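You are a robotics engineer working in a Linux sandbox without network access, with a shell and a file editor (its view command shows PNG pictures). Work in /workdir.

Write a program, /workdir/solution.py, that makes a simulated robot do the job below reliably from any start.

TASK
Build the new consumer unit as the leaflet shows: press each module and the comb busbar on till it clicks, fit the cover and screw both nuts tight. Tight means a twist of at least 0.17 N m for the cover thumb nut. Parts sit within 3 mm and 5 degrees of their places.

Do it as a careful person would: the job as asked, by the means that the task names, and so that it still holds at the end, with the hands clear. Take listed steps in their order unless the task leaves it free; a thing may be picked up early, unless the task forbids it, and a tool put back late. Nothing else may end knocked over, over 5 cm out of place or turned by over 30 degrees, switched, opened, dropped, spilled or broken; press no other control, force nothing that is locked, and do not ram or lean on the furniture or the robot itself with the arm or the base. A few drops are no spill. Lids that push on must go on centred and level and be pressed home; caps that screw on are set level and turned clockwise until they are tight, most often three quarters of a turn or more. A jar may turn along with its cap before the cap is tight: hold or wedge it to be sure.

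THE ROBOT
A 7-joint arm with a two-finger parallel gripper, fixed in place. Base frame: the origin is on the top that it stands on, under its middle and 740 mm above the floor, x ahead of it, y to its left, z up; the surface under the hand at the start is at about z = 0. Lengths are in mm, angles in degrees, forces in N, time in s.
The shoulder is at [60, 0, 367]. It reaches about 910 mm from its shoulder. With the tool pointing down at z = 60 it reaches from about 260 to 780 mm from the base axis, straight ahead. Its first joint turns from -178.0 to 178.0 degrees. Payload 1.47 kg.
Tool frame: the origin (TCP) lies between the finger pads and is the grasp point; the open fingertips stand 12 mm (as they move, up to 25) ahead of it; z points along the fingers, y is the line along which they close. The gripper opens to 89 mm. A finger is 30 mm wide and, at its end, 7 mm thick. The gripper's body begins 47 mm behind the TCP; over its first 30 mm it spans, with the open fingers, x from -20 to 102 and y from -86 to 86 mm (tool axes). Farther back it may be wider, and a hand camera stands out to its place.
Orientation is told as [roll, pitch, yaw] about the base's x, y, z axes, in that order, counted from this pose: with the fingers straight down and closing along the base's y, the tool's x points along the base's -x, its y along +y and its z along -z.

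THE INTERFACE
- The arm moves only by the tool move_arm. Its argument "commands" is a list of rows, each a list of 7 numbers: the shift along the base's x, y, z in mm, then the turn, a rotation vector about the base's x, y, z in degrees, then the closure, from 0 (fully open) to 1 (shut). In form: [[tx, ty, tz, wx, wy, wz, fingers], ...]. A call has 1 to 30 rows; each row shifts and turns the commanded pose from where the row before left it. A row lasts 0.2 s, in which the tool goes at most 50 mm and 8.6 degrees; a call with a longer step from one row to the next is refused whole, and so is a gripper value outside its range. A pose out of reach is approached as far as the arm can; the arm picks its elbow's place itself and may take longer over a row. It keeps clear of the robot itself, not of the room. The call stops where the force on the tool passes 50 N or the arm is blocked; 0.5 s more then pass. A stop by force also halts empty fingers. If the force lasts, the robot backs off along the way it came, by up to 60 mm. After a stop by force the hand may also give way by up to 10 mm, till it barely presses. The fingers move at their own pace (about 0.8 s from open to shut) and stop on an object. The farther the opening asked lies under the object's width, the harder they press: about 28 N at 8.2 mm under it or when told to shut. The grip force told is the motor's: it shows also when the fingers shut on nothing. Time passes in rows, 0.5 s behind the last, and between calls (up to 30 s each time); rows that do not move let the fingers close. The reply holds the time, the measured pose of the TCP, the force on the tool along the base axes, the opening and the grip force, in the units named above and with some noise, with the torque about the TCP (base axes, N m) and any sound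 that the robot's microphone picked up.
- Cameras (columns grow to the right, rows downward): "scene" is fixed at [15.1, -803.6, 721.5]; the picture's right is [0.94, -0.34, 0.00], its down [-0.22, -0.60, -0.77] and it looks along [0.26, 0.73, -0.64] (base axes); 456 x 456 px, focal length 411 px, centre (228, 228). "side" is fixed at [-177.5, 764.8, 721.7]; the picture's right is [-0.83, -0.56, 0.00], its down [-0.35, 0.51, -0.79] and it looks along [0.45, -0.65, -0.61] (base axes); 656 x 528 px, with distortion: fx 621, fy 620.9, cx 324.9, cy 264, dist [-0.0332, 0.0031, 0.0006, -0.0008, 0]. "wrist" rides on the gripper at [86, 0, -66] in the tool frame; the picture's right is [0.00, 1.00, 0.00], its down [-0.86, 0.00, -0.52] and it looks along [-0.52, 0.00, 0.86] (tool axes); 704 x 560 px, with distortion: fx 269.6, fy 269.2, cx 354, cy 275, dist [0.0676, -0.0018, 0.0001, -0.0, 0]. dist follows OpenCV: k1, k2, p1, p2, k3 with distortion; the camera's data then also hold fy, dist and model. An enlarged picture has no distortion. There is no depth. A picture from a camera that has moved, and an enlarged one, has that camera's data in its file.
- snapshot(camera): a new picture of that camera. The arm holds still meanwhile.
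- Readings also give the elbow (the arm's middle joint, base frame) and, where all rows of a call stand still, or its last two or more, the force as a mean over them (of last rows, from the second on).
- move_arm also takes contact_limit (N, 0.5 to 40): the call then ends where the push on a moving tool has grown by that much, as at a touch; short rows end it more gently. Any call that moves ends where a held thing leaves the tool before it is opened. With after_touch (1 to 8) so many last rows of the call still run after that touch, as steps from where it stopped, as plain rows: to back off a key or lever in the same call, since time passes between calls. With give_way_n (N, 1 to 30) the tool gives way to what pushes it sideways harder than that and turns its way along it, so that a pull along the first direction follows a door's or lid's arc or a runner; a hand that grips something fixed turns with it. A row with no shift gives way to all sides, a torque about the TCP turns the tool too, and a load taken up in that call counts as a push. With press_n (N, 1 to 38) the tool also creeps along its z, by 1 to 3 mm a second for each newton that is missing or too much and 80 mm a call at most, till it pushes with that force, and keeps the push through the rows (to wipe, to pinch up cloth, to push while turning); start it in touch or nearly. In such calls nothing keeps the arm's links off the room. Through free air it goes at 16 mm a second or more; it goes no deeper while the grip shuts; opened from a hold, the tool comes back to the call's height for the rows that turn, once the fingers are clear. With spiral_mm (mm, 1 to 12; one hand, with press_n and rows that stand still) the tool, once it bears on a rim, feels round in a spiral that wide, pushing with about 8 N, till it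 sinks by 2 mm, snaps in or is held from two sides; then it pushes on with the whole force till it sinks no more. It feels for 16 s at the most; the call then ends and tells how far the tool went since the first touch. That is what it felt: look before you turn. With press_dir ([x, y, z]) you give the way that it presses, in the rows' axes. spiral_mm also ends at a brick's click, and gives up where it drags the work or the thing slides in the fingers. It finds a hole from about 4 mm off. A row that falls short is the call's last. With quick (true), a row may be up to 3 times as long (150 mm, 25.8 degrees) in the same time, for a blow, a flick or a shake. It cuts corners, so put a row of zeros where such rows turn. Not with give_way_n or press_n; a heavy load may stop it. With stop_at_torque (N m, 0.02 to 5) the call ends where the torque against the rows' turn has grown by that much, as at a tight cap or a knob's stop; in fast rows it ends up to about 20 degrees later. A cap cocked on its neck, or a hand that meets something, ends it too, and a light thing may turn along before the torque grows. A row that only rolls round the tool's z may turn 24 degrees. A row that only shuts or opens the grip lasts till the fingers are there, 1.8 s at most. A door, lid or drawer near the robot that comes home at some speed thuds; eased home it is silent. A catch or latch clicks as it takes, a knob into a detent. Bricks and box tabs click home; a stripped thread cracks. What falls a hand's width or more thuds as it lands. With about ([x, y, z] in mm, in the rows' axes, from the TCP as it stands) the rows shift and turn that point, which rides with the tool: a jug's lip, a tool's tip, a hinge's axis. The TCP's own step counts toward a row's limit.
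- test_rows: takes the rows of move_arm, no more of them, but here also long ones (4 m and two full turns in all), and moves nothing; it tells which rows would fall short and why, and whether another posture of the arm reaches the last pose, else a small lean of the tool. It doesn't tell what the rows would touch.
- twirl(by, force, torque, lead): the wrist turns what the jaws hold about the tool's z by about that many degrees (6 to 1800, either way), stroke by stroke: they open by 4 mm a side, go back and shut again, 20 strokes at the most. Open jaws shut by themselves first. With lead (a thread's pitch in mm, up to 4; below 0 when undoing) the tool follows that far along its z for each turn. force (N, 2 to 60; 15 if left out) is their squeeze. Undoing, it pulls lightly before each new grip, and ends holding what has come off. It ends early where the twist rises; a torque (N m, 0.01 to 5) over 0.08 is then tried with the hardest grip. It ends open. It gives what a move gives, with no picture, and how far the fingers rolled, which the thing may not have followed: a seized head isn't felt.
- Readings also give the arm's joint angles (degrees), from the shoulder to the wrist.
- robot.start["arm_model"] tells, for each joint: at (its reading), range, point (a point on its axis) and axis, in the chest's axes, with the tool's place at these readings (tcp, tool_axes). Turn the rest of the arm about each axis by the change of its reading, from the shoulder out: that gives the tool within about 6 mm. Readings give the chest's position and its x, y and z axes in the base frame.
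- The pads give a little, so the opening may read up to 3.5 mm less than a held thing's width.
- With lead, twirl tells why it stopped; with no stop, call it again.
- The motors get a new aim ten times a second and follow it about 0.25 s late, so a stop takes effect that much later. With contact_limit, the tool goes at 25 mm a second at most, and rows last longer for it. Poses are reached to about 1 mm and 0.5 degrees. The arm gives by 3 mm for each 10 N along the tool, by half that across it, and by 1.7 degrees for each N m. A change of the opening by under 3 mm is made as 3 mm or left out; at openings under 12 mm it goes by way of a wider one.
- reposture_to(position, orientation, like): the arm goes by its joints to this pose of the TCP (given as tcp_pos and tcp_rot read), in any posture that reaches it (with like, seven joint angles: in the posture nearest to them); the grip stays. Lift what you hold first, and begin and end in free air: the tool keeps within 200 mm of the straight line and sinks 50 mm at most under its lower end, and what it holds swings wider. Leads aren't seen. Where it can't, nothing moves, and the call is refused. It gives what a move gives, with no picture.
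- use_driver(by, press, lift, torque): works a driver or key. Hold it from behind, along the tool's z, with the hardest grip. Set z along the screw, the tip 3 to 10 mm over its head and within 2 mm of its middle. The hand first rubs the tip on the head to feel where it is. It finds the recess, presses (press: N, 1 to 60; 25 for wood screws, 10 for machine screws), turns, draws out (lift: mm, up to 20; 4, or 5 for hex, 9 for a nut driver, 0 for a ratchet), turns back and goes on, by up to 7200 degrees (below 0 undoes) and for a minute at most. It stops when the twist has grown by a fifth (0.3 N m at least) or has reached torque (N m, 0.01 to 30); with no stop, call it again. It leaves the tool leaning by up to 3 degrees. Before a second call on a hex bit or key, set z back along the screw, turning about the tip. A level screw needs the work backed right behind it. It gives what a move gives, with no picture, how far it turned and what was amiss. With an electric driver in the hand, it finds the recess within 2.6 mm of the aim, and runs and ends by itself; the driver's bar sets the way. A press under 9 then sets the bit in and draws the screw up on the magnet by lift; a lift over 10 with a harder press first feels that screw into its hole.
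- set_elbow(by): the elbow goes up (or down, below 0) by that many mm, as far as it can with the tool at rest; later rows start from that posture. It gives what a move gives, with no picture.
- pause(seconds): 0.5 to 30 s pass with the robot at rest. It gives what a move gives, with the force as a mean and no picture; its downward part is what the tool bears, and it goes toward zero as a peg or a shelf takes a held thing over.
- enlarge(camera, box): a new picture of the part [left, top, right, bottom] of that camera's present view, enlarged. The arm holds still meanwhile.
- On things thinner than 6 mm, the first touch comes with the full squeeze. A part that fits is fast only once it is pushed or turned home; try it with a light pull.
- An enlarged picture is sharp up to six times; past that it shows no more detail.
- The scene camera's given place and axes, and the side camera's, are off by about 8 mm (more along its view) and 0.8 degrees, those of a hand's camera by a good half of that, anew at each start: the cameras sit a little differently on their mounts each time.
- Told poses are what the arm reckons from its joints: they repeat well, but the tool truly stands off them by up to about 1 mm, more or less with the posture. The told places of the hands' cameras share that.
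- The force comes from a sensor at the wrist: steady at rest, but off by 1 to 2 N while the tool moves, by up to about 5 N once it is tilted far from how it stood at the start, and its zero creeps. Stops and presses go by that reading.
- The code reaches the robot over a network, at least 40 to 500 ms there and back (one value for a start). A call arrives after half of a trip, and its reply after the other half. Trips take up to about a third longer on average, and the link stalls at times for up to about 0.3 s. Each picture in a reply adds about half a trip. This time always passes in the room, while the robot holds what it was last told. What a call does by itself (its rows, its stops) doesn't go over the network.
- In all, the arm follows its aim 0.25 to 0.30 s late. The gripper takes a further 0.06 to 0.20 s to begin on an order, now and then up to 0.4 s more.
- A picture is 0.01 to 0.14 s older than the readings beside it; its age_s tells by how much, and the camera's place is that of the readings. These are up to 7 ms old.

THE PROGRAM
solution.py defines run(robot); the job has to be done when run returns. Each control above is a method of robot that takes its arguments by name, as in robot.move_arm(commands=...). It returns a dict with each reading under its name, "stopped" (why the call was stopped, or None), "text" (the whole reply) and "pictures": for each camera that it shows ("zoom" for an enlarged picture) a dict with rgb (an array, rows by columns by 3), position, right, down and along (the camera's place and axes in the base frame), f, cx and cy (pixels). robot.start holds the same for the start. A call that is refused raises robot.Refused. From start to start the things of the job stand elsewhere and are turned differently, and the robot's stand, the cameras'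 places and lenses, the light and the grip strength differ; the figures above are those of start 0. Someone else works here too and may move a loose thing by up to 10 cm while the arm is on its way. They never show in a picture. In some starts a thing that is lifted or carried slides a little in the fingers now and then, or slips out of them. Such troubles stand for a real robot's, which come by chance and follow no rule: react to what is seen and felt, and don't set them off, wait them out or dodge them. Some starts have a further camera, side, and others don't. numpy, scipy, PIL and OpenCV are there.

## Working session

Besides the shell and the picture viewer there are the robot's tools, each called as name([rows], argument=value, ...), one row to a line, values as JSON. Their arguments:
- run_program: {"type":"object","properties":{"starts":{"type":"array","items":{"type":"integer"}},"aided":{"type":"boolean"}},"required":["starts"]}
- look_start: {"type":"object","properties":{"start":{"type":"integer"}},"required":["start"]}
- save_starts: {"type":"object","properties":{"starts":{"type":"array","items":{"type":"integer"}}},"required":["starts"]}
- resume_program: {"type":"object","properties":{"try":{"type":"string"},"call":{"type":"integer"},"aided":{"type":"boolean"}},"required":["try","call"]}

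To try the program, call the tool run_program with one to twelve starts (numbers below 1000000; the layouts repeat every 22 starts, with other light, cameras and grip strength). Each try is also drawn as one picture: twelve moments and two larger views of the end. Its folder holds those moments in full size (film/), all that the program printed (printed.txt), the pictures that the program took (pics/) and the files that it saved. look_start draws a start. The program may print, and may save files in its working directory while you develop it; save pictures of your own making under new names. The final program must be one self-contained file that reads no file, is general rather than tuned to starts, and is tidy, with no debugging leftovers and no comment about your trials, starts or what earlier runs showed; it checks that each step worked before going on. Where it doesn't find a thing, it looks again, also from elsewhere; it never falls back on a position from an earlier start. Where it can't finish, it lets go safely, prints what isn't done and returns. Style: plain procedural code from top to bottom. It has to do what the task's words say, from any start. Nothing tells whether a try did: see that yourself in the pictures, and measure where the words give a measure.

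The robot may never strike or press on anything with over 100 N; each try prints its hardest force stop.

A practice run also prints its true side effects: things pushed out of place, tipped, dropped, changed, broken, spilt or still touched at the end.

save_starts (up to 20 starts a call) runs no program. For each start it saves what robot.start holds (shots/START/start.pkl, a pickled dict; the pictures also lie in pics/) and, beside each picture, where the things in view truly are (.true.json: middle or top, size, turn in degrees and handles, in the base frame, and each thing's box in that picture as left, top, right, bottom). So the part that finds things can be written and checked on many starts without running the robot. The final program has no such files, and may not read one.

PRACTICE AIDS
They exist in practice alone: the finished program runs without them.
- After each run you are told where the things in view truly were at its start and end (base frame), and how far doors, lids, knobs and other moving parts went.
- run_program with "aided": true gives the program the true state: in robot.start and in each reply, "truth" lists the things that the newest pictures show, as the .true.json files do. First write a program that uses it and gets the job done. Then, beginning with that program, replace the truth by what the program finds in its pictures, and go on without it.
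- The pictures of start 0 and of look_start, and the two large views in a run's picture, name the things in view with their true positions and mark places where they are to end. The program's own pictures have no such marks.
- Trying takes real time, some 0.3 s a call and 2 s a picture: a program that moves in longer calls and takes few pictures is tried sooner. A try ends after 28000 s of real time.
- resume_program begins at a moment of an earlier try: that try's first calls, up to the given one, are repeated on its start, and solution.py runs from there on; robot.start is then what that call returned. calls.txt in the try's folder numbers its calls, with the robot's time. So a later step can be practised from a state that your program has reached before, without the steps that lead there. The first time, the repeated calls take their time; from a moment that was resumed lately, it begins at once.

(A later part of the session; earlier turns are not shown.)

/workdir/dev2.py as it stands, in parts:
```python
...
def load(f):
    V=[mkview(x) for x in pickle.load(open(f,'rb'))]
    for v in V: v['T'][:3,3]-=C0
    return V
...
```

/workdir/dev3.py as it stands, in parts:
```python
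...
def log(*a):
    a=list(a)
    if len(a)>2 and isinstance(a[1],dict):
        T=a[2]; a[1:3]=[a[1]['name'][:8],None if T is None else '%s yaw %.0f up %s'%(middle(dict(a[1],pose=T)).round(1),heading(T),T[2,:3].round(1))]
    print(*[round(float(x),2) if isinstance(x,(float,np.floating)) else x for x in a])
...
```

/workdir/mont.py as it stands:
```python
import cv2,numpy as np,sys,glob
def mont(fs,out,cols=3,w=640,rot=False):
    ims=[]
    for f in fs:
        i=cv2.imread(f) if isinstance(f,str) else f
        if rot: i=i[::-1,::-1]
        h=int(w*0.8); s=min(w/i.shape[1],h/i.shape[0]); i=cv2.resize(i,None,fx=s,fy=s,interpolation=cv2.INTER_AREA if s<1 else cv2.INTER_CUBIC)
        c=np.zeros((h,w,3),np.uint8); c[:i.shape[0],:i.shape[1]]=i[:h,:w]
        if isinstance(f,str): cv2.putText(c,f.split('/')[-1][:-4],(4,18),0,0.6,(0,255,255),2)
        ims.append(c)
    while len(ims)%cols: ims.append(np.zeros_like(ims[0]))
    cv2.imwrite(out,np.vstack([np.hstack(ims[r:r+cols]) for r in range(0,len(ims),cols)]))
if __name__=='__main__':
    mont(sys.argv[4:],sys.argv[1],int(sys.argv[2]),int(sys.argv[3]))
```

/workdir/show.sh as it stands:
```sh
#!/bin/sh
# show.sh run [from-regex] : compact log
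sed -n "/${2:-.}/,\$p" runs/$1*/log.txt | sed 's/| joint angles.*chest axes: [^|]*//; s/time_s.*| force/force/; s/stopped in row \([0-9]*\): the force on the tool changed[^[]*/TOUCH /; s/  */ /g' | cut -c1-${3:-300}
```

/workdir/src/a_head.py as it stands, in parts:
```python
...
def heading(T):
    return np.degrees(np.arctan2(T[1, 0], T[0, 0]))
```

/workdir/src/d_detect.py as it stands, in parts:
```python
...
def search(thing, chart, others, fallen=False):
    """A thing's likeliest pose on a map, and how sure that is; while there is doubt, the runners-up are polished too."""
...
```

run_program(starts=[144,145,143,150,160,146,151,141], aided=true)

```text
start 144: the program ran to its end; ended at 1606 s after 652 calls; force stops 0; side effects: none; picture: runs/025_start144/film.png
truly, at the start (base frame, mm): consumer unit cover middle [444.0, 532.0, 41.0], turned 99.0 degrees; red isolator switch middle [168.0, 406.0, 46.0], turned -123.0 degrees; earth leakage breaker middle [458.0, -225.0, 18.0], turned -7.0 degrees; purple toggle breaker middle [279.0, -54.0, 46.0], turned -91.0 degrees; blue toggle breaker middle [114.0, 323.0, 46.0], turned -123.0 degrees; orange toggle breaker middle [277.0, -207.0, 46.0], turned -91.0 degrees; yellow toggle breaker middle [198.0, 451.0, 46.0], turned -123.0 degrees; green toggle breaker middle [278.0, -99.0, 46.0], turned -91.0 degrees; grey blanking module middle [203.0, 609.0, 9.0], turned 28.0 degrees; comb busbar middle [406.0, -82.0, 19.0], turned -93.0 degrees; cover thumb nut middle [377.0, -179.0, 11.0], turned -83.0 degrees; slotted stand middle [156.0, 387.0, 11.0], turned -123.0 degrees
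truly, at the end (base frame, mm): consumer unit cover middle [310.0, 201.0, 67.0], turned -90.0 degrees; red isolator switch middle [310.0, 272.0, 67.0], turned -90.0 degrees; earth leakage breaker middle [310.0, 236.0, 67.0], turned -90.0 degrees; purple toggle breaker middle [310.0, 209.0, 67.0], turned -90.0 degrees; blue toggle breaker middle [310.0, 191.0, 67.0], turned -90.0 degrees; orange toggle breaker middle [310.0, 173.0, 67.0], turned -90.0 degrees; yellow toggle breaker middle [310.0, 155.0, 67.0], turned -90.0 degrees; green toggle breaker middle [310.0, 137.0, 67.0], turned -90.0 degrees; grey blanking module middle [310.0, 119.0, 62.0], turned -90.0 degrees; comb busbar middle [270.0, 182.0, 79.0], turned -90.0 degrees; cover thumb nut middle [310.0, 87.0, 104.0], turned -67.0 degrees; cover thumb nut middle [310.0, 313.0, 104.0], turned -38.0 degrees; grooved block middle [406.0, -82.0, 8.0], turned -93.0 degrees; consumer unit leaflet middle [568.0, 153.0, 133.0], turned -86.0 degrees; slotted stand middle [278.0, -130.0, 11.0], turned -91.0 degrees; slotted stand middle [156.0, 387.0, 11.0], turned -123.0 degrees
earth leakage breaker: the fingers didn't close on it as they should
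blanking module: it didn't click
[652 v136 1606s] cpu 296.83 built 12

start 145: the program ran to its end; ended at 1094 s after 588 calls; force stops 0; side effects: none; picture: runs/025_start145/film.png
truly, at the start (base frame, mm): consumer unit cover middle [492.0, 618.0, 41.0], turned 12.0 degrees; red isolator switch middle [250.0, 725.0, 38.0], turned 94.0 degrees; earth leakage breaker middle [359.0, -111.0, 18.0], turned 30.0 degrees; purple toggle breaker middle [223.0, 92.0, 46.0], turned -82.0 degrees; blue toggle breaker middle [134.0, 479.0, 46.0], turned -112.0 degrees; orange toggle breaker middle [244.0, -59.0, 46.0], turned -82.0 degrees; yellow toggle breaker middle [190.0, 621.0, 46.0], turned -112.0 degrees; green toggle breaker middle [229.0, 48.0, 46.0], turned -82.0 degrees; grey blanking module middle [150.0, 521.0, 41.0], turned -112.0 degrees; comb busbar middle [257.0, -202.0, 8.0], turned 95.0 degrees; cover thumb nut middle [572.0, -13.0, 11.0], turned -112.0 degrees; cover thumb nut middle [470.0, 34.0, 11.0], turned 123.0 degrees; consumer unit leaflet middle [616.0, 239.0, 133.0], turned -93.0 degrees; grooved block middle [370.0, 50.0, 8.0], turned -90.0 degrees
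truly, at the end (base frame, mm): consumer unit cover middle [550.0, 618.0, 41.0], turned 12.0 degrees; red isolator switch middle [310.0, 372.0, 67.0], turned -90.0 degrees; earth leakage breaker middle [310.0, 336.0, 67.0], turned -90.0 degrees; purple toggle breaker middle [310.0, 309.0, 67.0], turned -90.0 degrees; blue toggle breaker middle [310.0, 291.0, 67.0], turned -90.0 degrees; orange toggle breaker middle [310.0, 273.0, 67.0], turned -90.0 degrees; yellow toggle breaker middle [310.0, 255.0, 67.0], turned -90.0 degrees; green toggle breaker middle [310.0, 237.0, 67.0], turned -90.0 degrees; grey blanking module middle [310.0, 219.0, 62.0], turned -90.0 degrees; comb busbar middle [270.0, 282.0, 79.0], turned -90.0 degrees; cover thumb nut middle [572.0, -13.0, 11.0], turned -112.0 degrees; cover thumb nut middle [470.0, 34.0, 11.0], turned 123.0 degrees; consumer unit leaflet middle [616.0, 239.0, 133.0], turned -93.0 degrees; slotted stand middle [162.0, 550.0, 11.0], turned -112.0 degrees
cover: the fingers didn't get down to it
cover: there is no way to move it
cover: there is no way to move it
cover: there is no way to move it
cover: there is no way to move it
cover: there is no way to move it
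cover: there is no way to move it
cover: there is no way to move it
cover: there is no way to move it
cover: there is no way to move it
cover: there is no way to move it
cover: there is no way to move it
cover: there is no way to move it
cover: there is no way to move it
Stopped, since the cover can't be fitted. Not fitted: cover, left nut, right nut.
[584 v128 1094s] cpu 278.06 built 9

start 143: the program ran to its end; ended at 1578 s after 656 calls; force stops 0; side effects: none; picture: runs/025_start143/film.png
truly, at the start (base frame, mm): consumer unit cover middle [474.0, 704.0, 41.0], turned 104.0 degrees; red isolator switch middle [146.0, 565.0, 46.0], turned -58.0 degrees; earth leakage breaker middle [167.0, -104.0, 18.0], turned -96.0 degrees; purple toggle breaker middle [246.0, 100.0, 46.0], turned -86.0 degrees; blue toggle breaker middle [198.0, 481.0, 46.0], turned -58.0 degrees; orange toggle breaker middle [257.0, -53.0, 46.0], turned -86.0 degrees; yellow toggle breaker middle [118.0, 611.0, 46.0], turned -58.0 degrees; green toggle breaker middle [249.0, 55.0, 46.0], turned -86.0 degrees; grey blanking module middle [188.0, 734.0, 9.0], turned -18.0 degrees; comb busbar middle [395.0, -78.0, 8.0], turned 34.0 degrees; cover thumb nut middle [430.0, 264.0, 11.0], turned 14.0 degrees; cover thumb nut middle [404.0, -157.0, 11.0], turned -136.0 degrees; slotted stand middle [158.0, 546.0, 11.0], turned -58.0 degrees
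truly, at the end (base frame, mm): consumer unit cover middle [310.0, 300.0, 67.0], turned -90.0 degrees; red isolator switch middle [310.0, 372.0, 67.0], turned -90.0 degrees; earth leakage breaker middle [310.0, 336.0, 67.0], turned -90.0 degrees; purple toggle breaker middle [310.0, 309.0, 67.0], turned -90.0 degrees; blue toggle breaker middle [310.0, 291.0, 67.0], turned -90.0 degrees; orange toggle breaker middle [310.0, 273.0, 67.0], turned -90.0 degrees; yellow toggle breaker middle [310.0, 255.0, 67.0], turned -90.0 degrees; green toggle breaker middle [310.0, 237.0, 67.0], turned -90.0 degrees; grey blanking module middle [310.0, 219.0, 62.0], turned -90.0 degrees; comb busbar middle [270.0, 282.0, 79.0], turned -90.0 degrees; cover thumb nut middle [310.0, 187.0, 104.0], turned 21.0 degrees; cover thumb nut middle [310.0, 413.0, 104.0], turned -17.0 degrees; consumer unit leaflet middle [589.0, 254.0, 133.0], turned -81.0 degrees; grooved block middle [370.0, 50.0, 8.0], turned -90.0 degrees; slotted stand middle [251.0, 24.0, 11.0], turned -86.0 degrees; slotted stand middle [158.0, 546.0, 11.0], turned -58.0 degrees
[652 v129 1578s] cpu 217.56 built 12

start 150: the program ran to its end; ended at 1472 s after 661 calls; force stops 0; side effects: none; picture: runs/025_start150/film.png
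truly, at the start (base frame, mm): consumer unit cover middle [806.0, 121.0, 41.0], turned -33.0 degrees; red isolator switch middle [558.0, 325.0, 46.0], turned -157.0 degrees; earth leakage breaker middle [192.0, -281.0, 18.0], turned 33.0 degrees; purple toggle breaker middle [312.0, -41.0, 46.0], turned -135.0 degrees; blue toggle breaker middle [467.0, 286.0, 46.0], turned -157.0 degrees; orange toggle breaker middle [204.0, -150.0, 46.0], turned -135.0 degrees; yellow toggle breaker middle [608.0, 346.0, 46.0], turned -157.0 degrees; green toggle breaker middle [280.0, -73.0, 46.0], turned -135.0 degrees; grey blanking module middle [703.0, 439.0, 9.0], turned -136.0 degrees; comb busbar middle [324.0, -373.0, 8.0], turned -22.0 degrees; cover thumb nut middle [455.0, -153.0, 11.0], turned -51.0 degrees; cover thumb nut middle [181.0, -26.0, 11.0], turned -29.0 degrees; consumer unit leaflet middle [636.0, -199.0, 133.0], turned -132.0 degrees; grooved block middle [368.0, -156.0, 8.0], turned -135.0 degrees; slotted stand middle [258.0, -96.0, 11.0], turned -135.0 degrees; slotted stand middle [538.0, 316.0, 11.0], turned -157.0 degrees
truly, at the end (base frame, mm): consumer unit cover middle [502.0, 63.0, 67.0], turned -135.0 degrees; red isolator switch middle [553.0, 114.0, 67.0], turned -135.0 degrees; earth leakage breaker middle [528.0, 89.0, 67.0], turned -135.0 degrees; purple toggle breaker middle [508.0, 70.0, 67.0], turned -135.0 degrees; blue toggle breaker middle [496.0, 57.0, 67.0], turned -135.0 degrees; orange toggle breaker middle [483.0, 44.0, 67.0], turned -135.0 degrees; yellow toggle breaker middle [470.0, 32.0, 67.0], turned -135.0 degrees; green toggle breaker middle [458.0, 19.0, 67.0], turned -135.0 degrees; grey blanking module middle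 [445.0, 6.0, 62.0], turned -135.0 degrees; comb busbar middle [461.0, 79.0, 79.0], turned -136.0 degrees; cover thumb nut middle [582.0, 143.0, 104.0], turned -8.0 degrees; cover thumb nut middle [422.0, -16.0, 104.0], turned 45.0 degrees; consumer unit leaflet middle [636.0, -199.0, 133.0], turned -132.0 degrees; grooved block middle [368.0, -156.0, 8.0], turned -135.0 degrees; slotted stand middle [258.0, -96.0, 11.0], turned -135.0 degrees; slotted stand middle [537.0, 316.0, 11.0], turned -157.0 degrees
isolator: it has moved in the fingers
busbar: it has moved in the fingers
right nut: it slipped out of the fingers
right nut: it has moved in the fingers
[659 v138 1472s] cpu 272.26 built 12

start 160: the program ran to its end; ended at 1831 s after 760 calls; force stops 0; side effects: none; picture: runs/025_start160/film.png
truly, at the start (base frame, mm): consumer unit cover middle [488.0, 214.0, 41.0], turned 126.0 degrees; red isolator switch middle [228.0, 96.0, 46.0], turned -90.0 degrees; earth leakage breaker middle [213.0, -653.0, 18.0], turned 11.0 degrees; purple toggle breaker middle [122.0, -320.0, 46.0], turned -86.0 degrees; blue toggle breaker middle [229.0, -3.0, 46.0], turned -90.0 degrees; orange toggle breaker middle [133.0, -472.0, 46.0], turned -86.0 degrees; yellow toggle breaker middle [228.0, 150.0, 46.0], turned -90.0 degrees; green toggle breaker middle [125.0, -364.0, 46.0], turned -86.0 degrees; grey blanking module middle [251.0, 251.0, 9.0], turned 83.0 degrees; comb busbar middle [291.0, -743.0, 8.0], turned 2.0 degrees; cover thumb nut middle [447.0, -657.0, 11.0], turned -158.0 degrees; cover thumb nut middle [443.0, -542.0, 11.0], turned -71.0 degrees; consumer unit leaflet middle [599.0, -351.0, 133.0], turned -86.0 degrees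; grooved block middle [370.0, -450.0, 8.0], turned -90.0 degrees
truly, at the end (base frame, mm): consumer unit cover middle [310.0, -200.0, 67.0], turned -90.0 degrees; red isolator switch middle [310.0, -128.0, 67.0], turned -90.0 degrees; earth leakage breaker middle [310.0, -164.0, 67.0], turned -90.0 degrees; purple toggle breaker middle [310.0, -191.0, 67.0], turned -90.0 degrees; blue toggle breaker middle [310.0, -209.0, 67.0], turned -90.0 degrees; orange toggle breaker middle [310.0, -227.0, 67.0], turned -90.0 degrees; yellow toggle breaker middle [310.0, -245.0, 67.0], turned -90.0 degrees; green toggle breaker middle [310.0, -263.0, 67.0], turned -90.0 degrees; grey blanking module middle [310.0, -281.0, 62.0], turned -90.0 degrees; comb busbar middle [270.0, -218.0, 79.0], turned -89.0 degrees; cover thumb nut middle [310.0, -313.0, 104.0], turned -80.0 degrees; cover thumb nut middle [310.0, -87.0, 104.0], turned -111.0 degrees; grooved block middle [370.0, -450.0, 8.0], turned -90.0 degrees; slotted stand middle [127.0, -396.0, 11.0], turned -86.0 degrees; consumer unit leaflet middle [599.0, -351.0, 133.0], turned -86.0 degrees
earth leakage breaker: it slipped out of the fingers
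blue breaker: the fingers didn't get down to it
orange breaker: it has moved in the fingers
yellow breaker: it has moved in the fingers
blanking module: it has moved in the fingers
blanking module: it slipped out of the fingers
blanking module: it didn't click
busbar: it has moved in the fingers
busbar: it has moved in the fingers
[754 v152 1831s] cpu 237.67 built 12

start 146: the program ran to its end; ended at 3046 s after 1529 calls; force stops 0; side effects: none; picture: runs/025_start146/film.png
truly, at the start (base frame, mm): consumer unit cover middle [432.0, 294.0, 41.0], turned 115.0 degrees; red isolator switch middle [213.0, 428.0, 18.0], turned -93.0 degrees; earth leakage breaker middle [406.0, -514.0, 18.0], turned 167.0 degrees; purple toggle breaker middle [216.0, -272.0, 46.0], turned -87.0 degrees; blue toggle breaker middle [169.0, 142.0, 46.0], turned -80.0 degrees; orange toggle breaker middle [224.0, -425.0, 46.0], turned -87.0 degrees; yellow toggle breaker middle [141.0, 292.0, 46.0], turned -80.0 degrees; green toggle breaker middle [218.0, -317.0, 46.0], turned -87.0 degrees; grey blanking module middle [375.0, 40.0, 33.0], turned -14.0 degrees; comb busbar middle [350.0, -300.0, 19.0], turned -92.0 degrees; cover thumb nut middle [41.0, -364.0, 11.0], turned -16.0 degrees; cover thumb nut middle [385.0, -414.0, 11.0], turned 46.0 degrees; consumer unit leaflet middle [529.0, -190.0, 133.0], turned -91.0 degrees; grooved block middle [350.0, -300.0, 8.0], turned -92.0 degrees; slotted stand middle [220.0, -348.0, 11.0], turned -87.0 degrees
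truly, at the end (base frame, mm): consumer unit cover middle [261.0, -49.0, 67.0], turned -90.0 degrees; red isolator switch middle [260.0, 22.0, 67.0], turned -90.0 degrees; earth leakage breaker middle [260.0, -14.0, 67.0], turned -90.0 degrees; purple toggle breaker middle [260.0, -41.0, 67.0], turned -90.0 degrees; blue toggle breaker middle [260.0, -59.0, 67.0], turned -90.0 degrees; orange toggle breaker middle [260.0, -77.0, 67.0], turned -90.0 degrees; yellow toggle breaker middle [260.0, -95.0, 67.0], turned -90.0 degrees; green toggle breaker middle [260.0, -113.0, 67.0], turned -90.0 degrees; grey blanking module middle [260.0, -131.0, 62.0], turned -90.0 degrees; comb busbar middle [220.0, -68.0, 79.0], turned -89.0 degrees; cover thumb nut middle [41.0, -364.0, 11.0], turned -16.0 degrees; cover thumb nut middle [260.0, 63.0, 105.0], turned -75.0 degrees
purple breaker: it slipped out of the fingers
blue breaker: it has moved in the fingers
orange breaker: it slipped out of the fingers
orange breaker: it has moved in the fingers
left nut: it doesn't come tight
left nut: it slipped out of the fingers
left nut: there is no way to move it
left nut: there is no way to move it
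left nut: there is no way to move it
left nut: there is no way to move it
left nut: it can't be found
left nut: there is no way to move it
left nut: there is no way to move it
left nut: there is no way to move it
left nut: it can't be found
left nut: there is no way to move it
left nut: there is no way to move it
left nut: it can't be found
Stopped, since the left nut can't be fitted. Not fitted: left nut, right nut.
[1521 v522 3046s] cpu 830.90 built 10

start 151: the program ran to its end; ended at 1435 s after 700 calls; force stops 0; side effects: none; picture: runs/025_start151/film.png
truly, at the start (base frame, mm): consumer unit cover middle [548.0, 182.0, 41.0], turned 76.0 degrees; red isolator switch middle [239.0, 103.0, 46.0], turned -88.0 degrees; earth leakage breaker middle [254.0, -666.0, 18.0], turned -75.0 degrees; purple toggle breaker middle [124.0, -362.0, 46.0], turned -72.0 degrees; blue toggle breaker middle [242.0, 4.0, 46.0], turned -88.0 degrees; orange toggle breaker middle [171.0, -507.0, 46.0], turned -72.0 degrees; yellow toggle breaker middle [238.0, 157.0, 46.0], turned -88.0 degrees; green toggle breaker middle [138.0, -405.0, 46.0], turned -72.0 degrees; grey blanking module middle [360.0, 160.0, 9.0], turned -60.0 degrees; comb busbar middle [438.0, -325.0, 8.0], turned 88.0 degrees; cover thumb nut middle [420.0, -596.0, 11.0], turned -11.0 degrees; cover thumb nut middle [376.0, -676.0, 11.0], turned -150.0 degrees; slotted stand middle [240.0, 80.0, 11.0], turned -88.0 degrees
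truly, at the end (base frame, mm): consumer unit cover middle [310.0, -199.0, 67.0], turned -90.0 degrees; red isolator switch middle [310.0, -128.0, 67.0], turned -90.0 degrees; earth leakage breaker middle [310.0, -164.0, 67.0], turned -90.0 degrees; purple toggle breaker middle [310.0, -191.0, 67.0], turned -90.0 degrees; blue toggle breaker middle [310.0, -209.0, 67.0], turned -90.0 degrees; orange toggle breaker middle [310.0, -227.0, 67.0], turned -90.0 degrees; yellow toggle breaker middle [310.0, -245.0, 67.0], turned -90.0 degrees; green toggle breaker middle [310.0, -263.0, 67.0], turned -90.0 degrees; grey blanking module middle [310.0, -281.0, 62.0], turned -90.0 degrees; comb busbar middle [270.0, -218.0, 79.0], turned -90.0 degrees; cover thumb nut middle [310.0, -87.0, 104.0], turned -79.0 degrees; cover thumb nut middle [310.0, -313.0, 104.0], turned 121.0 degrees; grooved block middle [370.0, -450.0, 8.0], turned -90.0 degrees; slotted stand middle [147.0, -435.0, 11.0], turned -72.0 degrees; consumer unit leaflet middle [578.0, -373.0, 133.0], turned -96.0 degrees
isolator: it has moved in the fingers
earth leakage breaker: the fingers didn't get down to it
earth leakage breaker: it has moved in the fingers
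purple breaker: it has moved in the fingers
blue breaker: it has moved in the fingers
blue breaker: it has moved in the fingers
orange breaker: it has moved in the fingers
yellow breaker: it has moved in the fingers
blanking module: it has moved in the fingers
blanking module: it has moved in the fingers
busbar: it slipped out of the fingers
busbar: it slipped out of the fingers
busbar: it has moved in the fingers
cover: it has moved in the fingers
[698 v158 1435s] cpu 228.27 built 12

start 141: the program ran to its end; ended at 1249 s after 505 calls; force stops 0; side effects: none; picture: runs/025_start141/film.png
truly, at the start (base frame, mm): consumer unit cover middle [429.0, 325.0, 41.0], turned -120.0 degrees; red isolator switch middle [160.0, 453.0, 18.0], turned 133.0 degrees; earth leakage breaker middle [219.0, -315.0, 46.0], turned -66.0 degrees; purple toggle breaker middle [180.0, -225.0, 46.0], turned -66.0 degrees; blue toggle breaker middle [231.0, 205.0, 46.0], turned -89.0 degrees; orange toggle breaker middle [241.0, -365.0, 46.0], turned -66.0 degrees; yellow toggle breaker middle [229.0, 358.0, 46.0], turned -89.0 degrees; green toggle breaker middle [198.0, -266.0, 46.0], turned -66.0 degrees; grey blanking module middle [230.0, 250.0, 41.0], turned -89.0 degrees; comb busbar middle [541.0, -363.0, 8.0], turned -13.0 degrees; cover thumb nut middle [462.0, -177.0, 11.0], turned 135.0 degrees; cover thumb nut middle [418.0, -396.0, 11.0], turned -166.0 degrees; grooved block middle [370.0, -250.0, 8.0], turned -90.0 degrees; consumer unit leaflet middle [629.0, -76.0, 133.0], turned -86.0 degrees; slotted stand middle [210.0, -295.0, 11.0], turned -66.0 degrees
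truly, at the end (base frame, mm): consumer unit cover middle [311.0, 0.0, 67.0], turned -90.0 degrees; red isolator switch middle [310.0, 72.0, 67.0], turned -90.0 degrees; earth leakage breaker middle [310.0, 36.0, 67.0], turned -90.0 degrees; purple toggle breaker middle [310.0, 9.0, 67.0], turned -90.0 degrees; blue toggle breaker middle [310.0, -9.0, 67.0], turned -90.0 degrees; orange toggle breaker middle [310.0, -27.0, 67.0], turned -90.0 degrees; yellow toggle breaker middle [310.0, -45.0, 67.0], turned -90.0 degrees; green toggle breaker middle [310.0, -63.0, 67.0], turned -90.0 degrees; grey blanking module middle [310.0, -81.0, 62.0], turned -90.0 degrees; comb busbar middle [270.0, -18.0, 79.0], turned -90.0 degrees; cover thumb nut middle [310.0, -113.0, 104.0], turned 128.0 degrees; cover thumb nut middle [310.0, 113.0, 104.0], turned -32.0 degrees; grooved block middle [370.0, -250.0, 8.0], turned -90.0 degrees; slotted stand middle [210.0, -295.0, 11.0], turned -66.0 degrees; consumer unit leaflet middle [629.0, -76.0, 133.0], turned -86.0 degrees
[505 v115 1249s] cpu 274.49 built 12
```

```bash
cd /workdir; ./show.sh 025_start145 "===== cover" 220 | head -24; echo; ./show.sh 025_start146 "===== cover" 330 | head -60
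```

```text
[505 v99 955s] ===== cover
[509 v101 961s] find cover [491.8 618.2 40.9] yaw 12 up [-0. 0. 1.] 0.74
[509 v101 961s] plan True 15.70 23.70 [-14.5 46. 99.2] [ 0.5 0. -0.9] [309.6 300.7 26. ]
[512 v102 967s] hover cover [491. 619. 41.] yaw 12 up [-0. 0. 1.] 0.56 [1.2 0.1]
[516 v102 976s] reach TOUCH 11.52
[517 v102 979s] TROUBLE cover the fingers didn't get down to it
[522 v104 985s] find cover [549.8 618.1 40.7] yaw 12 up [-0. 0. 1.] 0.83
[522 v104 985s] TROUBLE cover there is no way to move it
[527 v106 997s] find cover [549.4 618.3 40.7] yaw 12 up [ 0. -0. 1.] 0.74
[527 v106 997s] TROUBLE cover there is no way to move it
[532 v108 1005s] find cover [550. 618. 40.7] yaw 12 up [ 0. -0. 1.] 0.74
[532 v108 1005s] TROUBLE cover there is no way to move it
[537 v110 1013s] find cover [549.9 618.1 40.8] yaw 12 up [ 0. -0. 1.] 0.73
[537 v110 1013s] TROUBLE cover there is no way to move it
[542 v112 1022s] find cover [549.5 618. 40.8] yaw 12 up [ 0. -0. 1.] 0.74
[542 v112 1022s] TROUBLE cover there is no way to move it
[547 v114 1030s] find cover [549.8 618. 40.9] yaw 12 up [ 0. -0. 1.] 0.74
[547 v114 1030s] TROUBLE cover there is no way to move it
[552 v116 1038s] find cover [549.8 617.9 40.9] yaw 12 up [ 0. -0. 1.] 0.73
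[552 v116 1038s] TROUBLE cover there is no way to move it
[557 v118 1047s] find cover [549.7 617.9 40.9] yaw 12 up [ 0. -0. 1.] 0.73
[557 v118 1047s] TROUBLE cover there is no way to move it
[562 v120 1055s] find cover [549.7 618.1 40.9] yaw 12 up [ 0. -0. 1.] 0.73
[562 v120 1055s] TROUBLE cover there is no way to move it

[596 v123 1151s] ===== cover
[601 v125 1160s] find cover [432.9 294.1 40.9] yaw 115 up [-0. -0. 1.] 0.73
[601 v125 1160s] plan True 15.70 23.70 [ 6.2 46. 97.3] [-0.3 -0. -1. ] [260.5 -50.7 26.4]
[604 v126 1165s] hover cover [432.2 294.5 41. ] yaw 115 up [-0. -0. 1.] 0.69 [0.9 0.3]
[611 v126 1178s] grip 15.80 26.40 [-0.3, -0.3, 0.6]
[616 v127 1186s] in hand 0.90 [ 0.1 0.2 -1. ] [ 0.2 -0.1 -0.2]
[616 v127 1186s] sight 0.79 [-0.8 -0. 0.2] off [ 0.7 0.7 93.8] [ 0.7 0.1 -0.2]
[621 v127 1193s] lowered [-1.2 0.4 -0.3]
[622 v128 1193s] in hand 0.88 [0.1 0.1 0.3] [-0. -0. 0.1]
[622 v128 1193s] sight 0.50 [-0.9 0.1 -0. ] off [-1.1 0.1 44.5] [0.3 0.2 0.1]
[627 v128 1200s] lowered [ 0.2 0.7 -0.5]
[628 v129 1200s] in hand 0.94 [-0.4 -0.1 0.1] [-0. 0. -0.]
[628 v129 1200s] sight 0.58 [-1.6 0. -0.3] off [ 0.4 0.9 17.8] [ 0.5 -0.2 -0.1]
[629 v129 1201s] lowered [-0.3 0.1 0.1]
[630 v129 1203s] reach TOUCH 3.26
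[630 v129 1203s] lowered [-0.1 1. 1.1]
[637 v131 1214s] seated 0.85 [-0.1 0.8 0.7] [ 0.1 -0.2 0. ]
[637 v131 1214s] ===== left nut
[641 v133 1221s] find left nut [ 385.3 -414.2 10.1] yaw -83 up [ 0. -0. 1.] 0.81
[641 v133 1221s] plan True 25.00 45.00 [ 0. 0. 35.5] [ 0. 0. -1.] [260. 62.4 92.9]
[644 v134 1228s] hover left nut [ 385.5 -414.1 10.1] yaw -83 up [-0. -0. 1.] 0.80 [0.3 0. ]
[648 v134 1237s] grip 24.80 24.90 [0.2, -0.3, 0.5]
[655 v135 1248s] in hand 0.97 [-0.6 -0.3 0.1] [-0. 0.1 0. ]
[655 v135 1248s] sight 0.78 [-1.8 2.6 -0. ] off [ 1.6 -2.4 44.9] [ 0.3 0.1 -0.2]
[657 v135 1251s] lowered [ 0.2 0.7 -0.2]
[658 v136 1251s] in hand 0.97 [-0.1 0.1 0. ] [ 0. -0. -0.]
[658 v136 1251s] sight 0.82 [-1.8 2.5 -0. ] off [ 0.1 1. 29.8] [ 0.1 -0. -0.1]
[663 v136 1257s] lowered [ 0.4 -0.2 0.3]
[664 v137 1257s] in hand 0.97 [-0. 0.2 -0.3] [ 0. 0. -0.]
[664 v137 1257s] sight 0.75 [-2.2 2.3 -0.3] off [ 0.8 -0.1 14.8] [ 0.1 -0.1 -0.2]
[665 v137 1258s] lowered [-0.2 0.2 0.8]
[666 v137 1260s] reach TOUCH 8.94
[666 v137 1260s] lowered [-0.5 -0.7 6.9]
[667 v137 1320s] twirl [ 1.6 -0. 4.1] force: [0.1, -0.4, 0.2] | mean force: [0.11, -0.35, 0.23] | torque: [0.05, 0.02, 0.01] | finger_gap: 37.4 | grip_force: 0.0 | fingers rolled: 761.0 | strokes: 8
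[668 v137 1347s] STOP twirl the arm has no room for the strokes [262.3, 63.5, 132.1] 24.80
[668 v137 1347s] twirl [ 1.5 -0. 4. ] force: [0.3, -0.2, 0.2] | torque: [0.05, 0.04, 0.01] | finger_gap: 24.8 | grip_force: 27.9 | fingers rolled: 2.0 | strokes: 5 | stopped: the arm has no room for the strokes
[669 v137 1373s] STOP twirl the arm has no room for the strokes [262.4, 63.5, 131.9] 24.80
[669 v137 1373s] twirl [1.5 0.1 3.8] force: [0.2, -0.4, 0.1] | torque: [0.06, 0.03, 0.0] | finger_gap: 24.8 | grip_force: 27.7 | fingers rolled: 2.0 | strokes: 5 | stopped: the arm has no room for the strokes
[670 v137 1399s] STOP twirl the arm has no room for the strokes [262.4, 63.6, 131.8] 24.80
[670 v137 1399s] twirl [1.4 0.1 3.7] force: [0.1, -0.3, 0.0] | torque: [0.06, 0.01, 0.0] | finger_gap: 24.8 | grip_force: 27.8 | fingers rolled: 2.0 | strokes: 5 | stopped: the arm has no room for the strokes
[671 v137 1463s] twirl [ 2. -0.9 1. ] force: [0.3, -0.7, 0.0] | mean force: [0.02, -0.71, -0.6] | torque: [0.1, 0.05, 0.0] | finger_gap: 37.4 | grip_force: 0.0 | fingers rolled: 498.0 | strokes: 8
[672 v137 1536s] twirl [ 2.6 -1.6 -0.4] force: [-0.4, -0.7, 0.2] | mean force: [-0.22, -0.97, 0.39] | torque: [0.1, -0.05, 0.01] | finger_gap: 57.6 | grip_force: 0.0 | fingers rolled: 659.0 | strokes: 8
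[672 v137 1536s] TROUBLE left nut it doesn't come tight
[679 v139 1549s] find left nut [262.2 62.4 109.5] yaw -90 up [0. 0. 1.] 0.52
[683 v141 1558s] find left nut [261.9 63.1 109.4] yaw -90 up [0. 0. 1.] 0.43
[683 v141 1558s] fallen left nut [261. 63.2 105.6] yaw -90 up [-0. 0. 1.] 0.33
[683 v141 1558s] plan True 25.00 45.00 [ 0. 0. 35.5] [ 0. 0. -1.] [260. 62.4 92.9]
[688 v142 1581s] hover left nut [259.4 61.9 109.3] yaw -90 up [0. 0. 1.] 0.63 [2.8 0. ]
[693 v142 1589s] grip 24.50 24.40 [0.0, 1.5, 0.1]
[694 v142 1590s] STOP move_arm stopped in row 3: the held thing left the tool; the commanded pose is now the measured one [259.6, 61.5, 154.7] 14.40
[694 v142 1590s] TROUBLE left nut it slipped out of the fingers
[701 v144 1601s] find left nut [304.1 178.2 10.1] yaw -97 up [-0. 0. -1.] 0.21
[705 v146 1609s] find left nut [382.6 -93.8 10.1] yaw 135 up [ 0. 0. -1.] 0.11
[705 v146 1609s] fallen left nut [227.8 -6.2 109.9] yaw 66 up [0. 0.2 1. ] 0.35
[721 v154 1643s] find leaflet [ 508.2 -189.2 132.8] yaw -91 up [-0. 0.9 0.5] 0.81
[721 v154 1643s] find left nut [ 489.1 -752.8 10.1] yaw 120 up [ 0. -0. 1.] 0.28
[721 v154 1643s] find right nu [ 40.2 -363.1 10.2] yaw 75 up [-0. -0. 1.] 0.64
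[737 v162 1666s] find leaflet [ 508.5 -189.1 132.9] yaw -91 up [-0. 0.9 0.5] 0.78
[737 v162 1666s] find left nut [ 135.2 -753.8 12.5] yaw -93 up [ 0. 1. -0.] 0.33
[737 v162 1666s] find right nu [ 41.4 -362.8 10.1] yaw 45 up [ 0. -0. 1.] 0.64
```

```bash
cd /workdir && grep -h "\] twirl" runs/025_start146/log.txt | sed 's/| force.*joint angles/ J/; s/| elbow.*fingers rolled/ rolled/' | cut -c1-260; echo; for r in runs/0{19,22,23,25}*/; do echo $r | cut -c6-18 | tr '\n' ' '; grep -h "\] twirl" $r/log.txt 2>/dev/null | sed 's/.*twirl \[[^]]* \([^] ]*\) *\] .*joint angles: \[\([^]]*\)\].*rolled: \([-0-9]*\).*strokes: \([0-9]*\)\(.\{0,22\}\).*/z\1 \3\/\4\5;/; s/ | stopped: the twist.*/ T;/' | tr '\n' ' '; echo; done | grep z; cat runs/025_start146/calls.txt | sed -n 664,676p | cut -c1-200
```

```text
[667 v137 1320s] twirl [ 1.6 -0.   4.1] time_s: 1320.2 | tcp_pos: [262.3, 63.4, 132.2] | tcp_rot: [0.0, 0.3, -153.0]  J: [-8.2, 3.9, 27.1, 151.3, 175.9, -25.0, 175.5]  rolled: 761.0 | strokes: 8
[668 v137 1347s] twirl [ 1.5 -0.   4. ] time_s: 1346.7 | tcp_pos: [262.3, 63.5, 132.1] | tcp_rot: [0.0, 0.3, -153.0]  J: [-8.2, 4.0, 27.1, 151.3, 175.8, -24.9, 175.6]  rolled: 2.0 | strokes: 5 | stopped: the arm has no room for the strokes
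[669 v137 1373s] twirl [1.5 0.1 3.8] time_s: 1373.2 | tcp_pos: [262.4, 63.5, 131.9] | tcp_rot: [0.0, 0.4, -153.0]  J: [-8.2, 4.0, 27.1, 151.3, 175.8, -24.9, 175.7]  rolled: 2.0 | strokes: 5 | stopped: the arm has no room for the strokes
[670 v137 1399s] twirl [1.4 0.1 3.7] time_s: 1398.9 | tcp_pos: [262.4, 63.6, 131.8] | tcp_rot: [0.0, 0.4, -153.0]  J: [-8.1, 4.0, 27.1, 151.3, 175.7, -24.9, 175.8]  rolled: 2.0 | strokes: 5 | stopped: the arm has no room for the strokes
[671 v137 1463s] twirl [ 2.  -0.9  1. ] time_s: 1462.7 | tcp_pos: [261.4, 63.5, 129.1] | tcp_rot: [0.5, -0.2, -145.6]  J: [2.8, 4.5, 16.9, 151.2, 175.4, -24.6, 169.4]  rolled: 498.0 | strokes: 8
[672 v137 1536s] twirl [ 2.6 -1.6 -0.4] time_s: 1536.0 | tcp_pos: [261.0, 63.2, 127.7] | tcp_rot: [0.7, -0.8, -144.1]  J: [4.9, 5.2, 15.4, 150.8, 174.6, -24.9, 169.2]  rolled: 659.0 | strokes: 8

019_start111/ z3.7 1000/7; z0.9 890/6; z0.8 260/4 T; z3.4 1010/7; z0.7 910/6; z-0.8 234/4 T; 
019_start112/ z2.8 1080/7; z0.6 980/6; z1.8 105/3 T; z2.2 1000/7; z-0.8 900/6; z-2.2 257/4 T; 
019_start113/ z3.5 1080/7; z0.7 920/6; z0.5 134/3 T; z2.2 990/7; z-0.3 900/6; z-1.3 285/4 T; 
019_start114/ z1.9 1080/7; z0.1 970/6; z1.1 107/3 T; z 1000/7; z0.3 900/6; z-0.7 257/4 T; 
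019_start115/ z3.1 1080/7; z1.1 960/6; z0.8 116/3 T; z4.9 1000/7; z1.8 890/6; z0.9 284/4 T; 
019_start116/ z4.2 1010/7; z1.9 900/6; z0.9 232/4 T; z3.8 1020/7; z2.4 940/6; z1.5 206/4 T; 
022_start102/ z3.5 1030/7; z1.5 900/6; z1.1 231/4 T; z2.1 1030/7; z-0.2 900/6; z-0.6 231/4 T; 
022_start106/ z3.9 1080/7; z0.9 940/6; z1.3 137/3 T; z4.9 1080/7; z2.1 920/6; z1.4 131/3 T; 
022_start107/ z3.4 1010/7; z0.7 900/6; z-0.4 230/4 T; 
022_start110/ z2.2 1080/7; z-0.2 970/6; z 107/3 T; z2.4 1020/7; z-0.5 900/6; z-1.4 262/4 T; 
022_start118/ z3.4 1080/7; z0.6 960/6; z0.6 108/3 T; z3.7 1050/7; z0.9 900/6; z0.3 206/4 T; 
023_start107/ z3.3 1010/7; z0.9 900/6; z1.1 237/4 T; z3.1 930/6; z0.7 940/6; z-0.9 282/4 T; 
023_start121/ z 1080/7; z2.9 930/6; z3.4 131/3 T; z3.9 930/6; z1.7 900/6; z0.6 314/4 T; 
023_start125/ z3.6 1000/7; z0.6 890/6; z0.2 283/4 T; z2.8 1010/7; z0.2 910/6; z 245/4 T; 
023_start126/ z5.7 980/6; z 900/6; z4.6 274/4 T; z3.5 1000/7; z1.2 900/6; z-0.1 258/4 T; 
023_start127/ z5.8 234/7 | stopped: the arm ha; z4.4 460/7; z4.1 920/7; z3.5 540/7; z3.6 25/2 T; z2.9 1020/7; z0.4 890/6; z-0.1 256/4 T; 
023_start130/ z2.8 980/6; z0.3 900/6; z0.8 283/4 T; z3.4 1000/7; z2.1 900/6; z0.8 257/4 T; 
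023_start131/ z3.1 990/7; z-0.5 900/6; z-0.5 256/4 T; z3.6 1010/7; z1.4 900/6; z 241/4 T; 
025_start141/ z3.5 1080/7; z1.2 970/6; z0.5 115/3 T; z2.9 1000/7; z0.5 920/6; z-1.1 238/4 T; 
025_start143/ z7.1 1080/7; z6.8 930/6; z6.7 132/3 T; z4.1 1080/7; z1.7 940/6; z0.8 127/3 T; 
025_start144/ z2.1 1080/7; z-0.1 910/6; z-0.3 182/4 T; z3.2 1080/7; z-0.7 970/6; z-1.1 108/3 T; 
025_start146/ z4.1 761/8; z 2/5 | stopped: the arm ha; z3.8 2/5 | stopped: the arm ha; z3.7 2/5 | stopped: the arm ha; z 498/8; z-0.4 659/8; 
025_start150/ z4.3 1080/7; z2.2 940/6; z1.7 133/3 T; z3.3 920/6; z0.7 900/6; z-0.3 309/4 T; 
025_start151/ z2.4 1010/7; z-0.8 900/6; z-1.4 232/4 T; z3.5 930/6; z0.6 940/6; z-0.4 284/4 T; 
025_start160/ z4.5 1010/7; z1.9 900/6; z1.4 231/4 T; z2.9 930/6; z1.8 940/6; z1.8 308/4 T; 
664 1257.2 s enlarge
665 1258.5 s move_arm
666 1259.9 s move_arm
667 1320.2 s twirl
668 1346.7 s twirl
669 1373.2 s twirl
670 1398.9 s twirl
671 1462.7 s twirl
672 1536.0 s twirl
673 1537.1 s move_arm
674 1539.5 s reposture_to
675 1542.3 s reposture_to
676 1545.8 s reposture_to
```

```bash
cd /workdir && cat > t4.py <<'EOF'
from dev3 import *
import re
for d in sorted(glob.glob('runs/02[235]*/log.txt')):
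    L=[l for l in open(d) if '] twirl' in l]
    if not L: continue
    V=pickle.load(open(d[:-7]+'o.pkl','rb'))['views']; last=None
    for l in L:
        i=int(re.search(r' v(\d+) ',l)[1]); J=np.array(eval(re.search(r'joint angles: (\[.*?\])',l)[1])); r=re.search(r'rolled: ([-\d]+).*strokes: (\d+)',l)
        if i!=last:
            v=V[i]; T=v['tool']; az=np.degrees(np.arctan2(T[1,3],T[0,3]-60))
            print('\n'+d[5:17],'r%.0f'%np.hypot(T[0,3]-60,T[1,3]),'cam %4.0f'%((heading(T)-az+180)%360-180),'j5 %4.0f j7 %4.0f:'%tuple(v['joints'][[4,6]]),end='')
        last=i; print('  %s/%s j7 %.0f'%(r[1],r[2],J[6]),end='')
EOF
python3 t4.py
```

```text
022_start102 r210 cam   72 j5 -147 j7   67:  1030/7 j7 152  900/6 j7 153  231/4 j7 5
022_start102 r258 cam  -51 j5    0 j7   51:  1030/7 j7 170  900/6 j7 172  231/4 j7 11
022_start106 r541 cam   30 j5   -0 j7  -29:  1080/7 j7 137  940/6 j7 173  137/3 j7 99
022_start106 r362 cam   47 j5    0 j7  -48:  1080/7 j7 132  920/6 j7 155  131/3 j7 84
022_start107 r265 cam  -71 j5    0 j7   70:  1010/7 j7 170  900/6 j7 170  230/4 j7 13
022_start110 r275 cam   65 j5   -1 j7  -64:  1080/7 j7 107  970/6 j7 172  107/3 j7 48
022_start110 r275 cam  -66 j5    0 j7   66:  1020/7 j7 176  900/6 j7 175  262/4 j7 50
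022_start118 r277 cam   75 j5   -0 j7  -75:  1080/7 j7 100  960/6 j7 158  108/3 j7 55
022_start118 r310 cam    0 j5    0 j7   -0:  1050/7 j7 152  900/6 j7 153  206/4 j7 -38
023_start107 r265 cam  -70 j5   -0 j7   71:  1010/7 j7 170  900/6 j7 171  237/4 j7 30
023_start107 r401 cam -129 j5   -0 j7  129:  930/6 j7 148  940/6 j7 176  282/4 j7 76
023_start121 r482 cam   31 j5   -1 j7  -31:  1080/7 j7 145  930/6 j7 174  131/3 j7 96
023_start121 r312 cam -126 j5    2 j7  125:  930/6 j7 153  900/6 j7 153  314/4 j7 85
023_start125 r253 cam  -81 j5    1 j7   80:  1000/7 j7 166  890/6 j7 158  283/4 j7 38
023_start125 r363 cam  -43 j5    1 j7   43:  1010/7 j7 149  910/6 j7 160  245/4 j7 5
023_start126 r258 cam -105 j5    2 j7  103:  980/6 j7 167  900/6 j7 166  274/4 j7 43
023_start126 r300 cam  -57 j5    0 j7   57:  1000/7 j7 157  900/6 j7 157  258/4 j7 22
023_start127 r200 cam  -93 j5  148 j7  -48:  234/7 j7 174  460/7 j7 131  920/7 j7 153  540/7 j7 135  25/2 j7 68
023_start127 r294 cam  -43 j5   -0 j7   43:  1020/7 j7 161  890/6 j7 152  256/4 j7 10
023_start130 r251 cam  -92 j5    1 j7   92:  980/6 j7 158  900/6 j7 156  283/4 j7 53
023_start130 r329 cam  -49 j5   -0 j7   50:  1000/7 j7 150  900/6 j7 151  257/4 j7 2
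023_start131 r252 cam  -82 j5    1 j7   81:  990/7 j7 160  900/6 j7 160  256/4 j7 30
023_start131 r363 cam  -43 j5   -0 j7   44:  1010/7 j7 151  900/6 j7 147  241/4 j7 -6
025_start141 r275 cam   65 j5    0 j7  -66:  1080/7 j7 104  970/6 j7 169  115/3 j7 67
025_start141 r275 cam  -66 j5    0 j7   66:  1000/7 j7 160  920/6 j7 175  238/4 j7 14
025_start143 r482 cam   31 j5   -1 j7  -30:  1080/7 j7 145  930/6 j7 174  132/3 j7 92
025_start143 r312 cam   53 j5    0 j7  -53:  1080/7 j7 121  940/6 j7 163  127/3 j7 88
025_start144 r402 cam   38 j5   -2 j7  -37:  1080/7 j7 142  910/6 j7 155  182/4 j7 -8
025_start144 r266 cam   70 j5   -0 j7  -70:  1080/7 j7 100  970/6 j7 165  108/3 j7 64
025_start146 r212 cam -107 j5  148 j7  -34:  761/8 j7 176  2/5 j7 176  2/5 j7 176  2/5 j7 176  498/8 j7 169  659/8 j7 169
025_start150 r539 cam   30 j5   -1 j7  -29:  1080/7 j7 136  940/6 j7 172  133/3 j7 90
025_start150 r362 cam -133 j5   -0 j7  132:  920/6 j7 152  900/6 j7 151  309/4 j7 84
025_start151 r264 cam  -71 j5    1 j7   70:  1010/7 j7 171  900/6 j7 172  232/4 j7 17
025_start151 r400 cam -128 j5   -0 j7  129:  930/6 j7 147  940/6 j7 174  284/4 j7 68
025_start160 r266 cam  -70 j5    0 j7   70:  1010/7 j7 170  900/6 j7 170  231/4 j7 17
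025_start160 r399 cam -128 j5   -1 j7  129:  930/6 j7 148  940/6 j7 176  308/4 j7 92
```

```bash
cd /workdir && cat > t4.py <<'EOF'
import re,glob,numpy as np
R={}
for d in sorted(glob.glob('runs/02[2345]*/log.txt')):
    for l in open(d):
        if '=====' in l: tag=l.split('===== ')[1].strip()
        m=re.search(r'\] seated ([\d.]+) \[(.*?)\] \[(.*?)\]',l)
        if m:
            k='nut' if 'nut' in tag else tag if tag in('busbar','cover','blanking module') else 'module'
            p=np.array(m[2].split(),float); r=np.array(m[3].split(),float)
            if k=='nut': p[:2]=np.hypot(*p[:2])
            R.setdefault(k,[]).append([float(m[1]),*np.abs(p),np.hypot(*r[:2])])
for k,a in R.items():
    a=np.array(a); print(k,len(a),'edges low',np.sort(a[:,0])[:4],'max off',np.sort(a[:,1:],0)[-3:].round(1).T.tolist())
EOF
python3 t4.py; for r in 025_start144 025_start160 025_start151; do grep -B5 -A3 "fingers didn't" runs/$r/log.txt | cut -c1-200; echo; done; grep -h "\] grip" runs/025_start14[14]/log.txt | tail -4; grep -h "fingers rolled" runs/025_start141/log.txt | head -1 | cut -c1-700
```

```text
module 190 edges low [0.82 0.83 0.85 0.86] max off [[0.7, 1.1, 1.2], [1.0, 1.1, 1.2], [1.0, 1.2, 1.2], [0.4, 0.4, 0.5]]
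blanking module 25 edges low [0.54 0.69 0.7  0.7 ] max off [[0.5, 0.5, 0.6], [1.7, 1.7, 2.5], [2.2, 2.2, 2.6], [2.2, 2.5, 3.0]]
busbar 22 edges low [0.57 0.58 0.61 0.66] max off [[0.6, 0.7, 0.9], [0.9, 0.9, 0.9], [1.9, 1.9, 1.9], [2.7, 2.7, 3.0]]
cover 21 edges low [0.78 0.79 0.8  0.8 ] max off [[0.7, 0.7, 0.7], [0.8, 0.8, 0.8], [0.8, 0.9, 1.0], [0.4, 0.4, 0.5]]
nut 38 edges low [0.88 0.93 0.93 0.94] max off [[1.3, 1.5, 1.9], [1.3, 1.5, 1.9], [1.5, 1.5, 1.6], [1.7, 1.9, 1.9]]
[70 v21 175s] ===== earth leakage breaker
[74 v23 181s] find earth le [ 458.  -225.3   17.9] yaw 153 up [ 1.  0. -0.] 0.73
[74 v23 181s] plan False 45.00 65.00 [19.3  0.  75.7] [-0.7 -0.  -0.7] [ 480.  -279.9    0. ]
[77 v24 191s] hover earth le [ 458.3 -224.8   17.9] yaw 140 up [ 1.  0. -0.] 0.75 [0.6 0.1]
[83 v24 204s] grip 35.50 0.10 [0.0, -0.7, -0.2]
[86 v24 209s] TROUBLE earth leakage breaker the fingers didn't close on it as they should
[91 v26 217s] find earth le [ 434.8 -292.3   17.8] yaw -85 up [ 1. -0.  0.] 0.61
[95 v28 231s] find earth le [ 434.7 -292.3   17.9] yaw -27 up [ 1. -0.  0.] 0.69
[95 v28 231s] plan False 45.00 65.00 [13.3  0.  73.9] [-0.9  0.  -0.5] [ 480.1 -280.     0. ]

[203 v44 457s] ===== blue breaker
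[207 v46 465s] find blue bre [228.8  -2.5  45.1] yaw -89 up [ 0. -0.  1.] 0.76
[207 v46 465s] plan True 45.00 65.00 [ 8.5  0.  72.2] [ 0.  0. -1.] [ 310.2 -208.5   29.3]
[213 v47 481s] hover blue bre [229.   -2.2  45.1] yaw -89 up [0. 0. 1.] 0.73 [0.4 0.1]
[215 v47 488s] reach SHORT 23.30
[216 v47 490s] TROUBLE blue breaker the fingers didn't get down to it
[223 v49 504s] find blue bre [228.6  -2.4  45. ] yaw -89 up [-0.  0.  1.] 0.75
[223 v49 504s] plan True 45.00 65.00 [ 8.5  0.  72.2] [ 0.  0. -1.] [ 310.2 -208.5   29.3]
[228 v50 516s] hover blue bre [228.3  -2.8  45. ] yaw -89 up [0. 0. 1.] 0.69 [0.5 0.2]

[74 v23 170s] ===== earth leakage breaker
[79 v25 178s] find earth le [ 253.1 -665.7   17.8] yaw 45 up [ 1.  0. -0.] 0.81
[79 v25 178s] plan False 45.00 65.00 [19.3  0.  75.7] [-0.7 -0.  -0.7] [509.9 -39.9   0. ]
[82 v26 185s] hover earth le [ 253.1 -665.9   17.8] yaw 37 up [ 1.  0. -0.] 0.85 [0.2 0. ]
[84 v26 192s] reach TOUCH 14.22
[85 v26 195s] TROUBLE earth leakage breaker the fingers didn't get down to it
[90 v28 200s] find earth le [ 239.3 -603.7   17.7] yaw 23 up [ 1. -0. -0.] 0.82
[90 v28 200s] plan False 45.00 65.00 [19.3  0.  75.7] [-0.7 -0.  -0.7] [509.9 -39.9   0. ]
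[93 v29 207s] hover earth le [ 239.3 -603.8   17.7] yaw 19 up [ 1. -0. -0.] 0.84 [0.1 0.1]

[488 v105 1013s] grip 16.00 25.00 [-0.1, 0.4, 0.0]
[532 v113 1088s] grip 16.00 26.10 [-0.7, 0.2, 0.0]
[579 v123 1179s] grip 24.60 25.90 [0.1, 0.2, -0.3]
[623 v131 1414s] grip 25.00 25.60 [-0.4, 0.7, -0.3]
[462 v105 941s] twirl [ 1.8 -0.8  3.5] time_s: 941.0 | tcp_pos: [311.0, 113.3, 131.7] | tcp_rot: [-1.6, 0.4, 90.5] | force: [-0.4, -0.4, -0.7] | mean force: [-0.59, -0.78, -0.24] | torque: [0.06, -0.08, 0.02] | finger_gap: 38.1 | grip_force: 0.2 | joint angles: [-2.4, -13.2, 32.2, 169.1, 16.0, 21.7, 103.8] | elbow: [38.2, 29.1, 662.0] | chest position: [-0.1, 0.1, 366.9] | chest axes: [[1.0, 0.0, 0.0], [0.0, 1.0, 0.0], [0.0, 0.0, 1.0]] | fingers rolled: 1080.0 | strokes: 7
```

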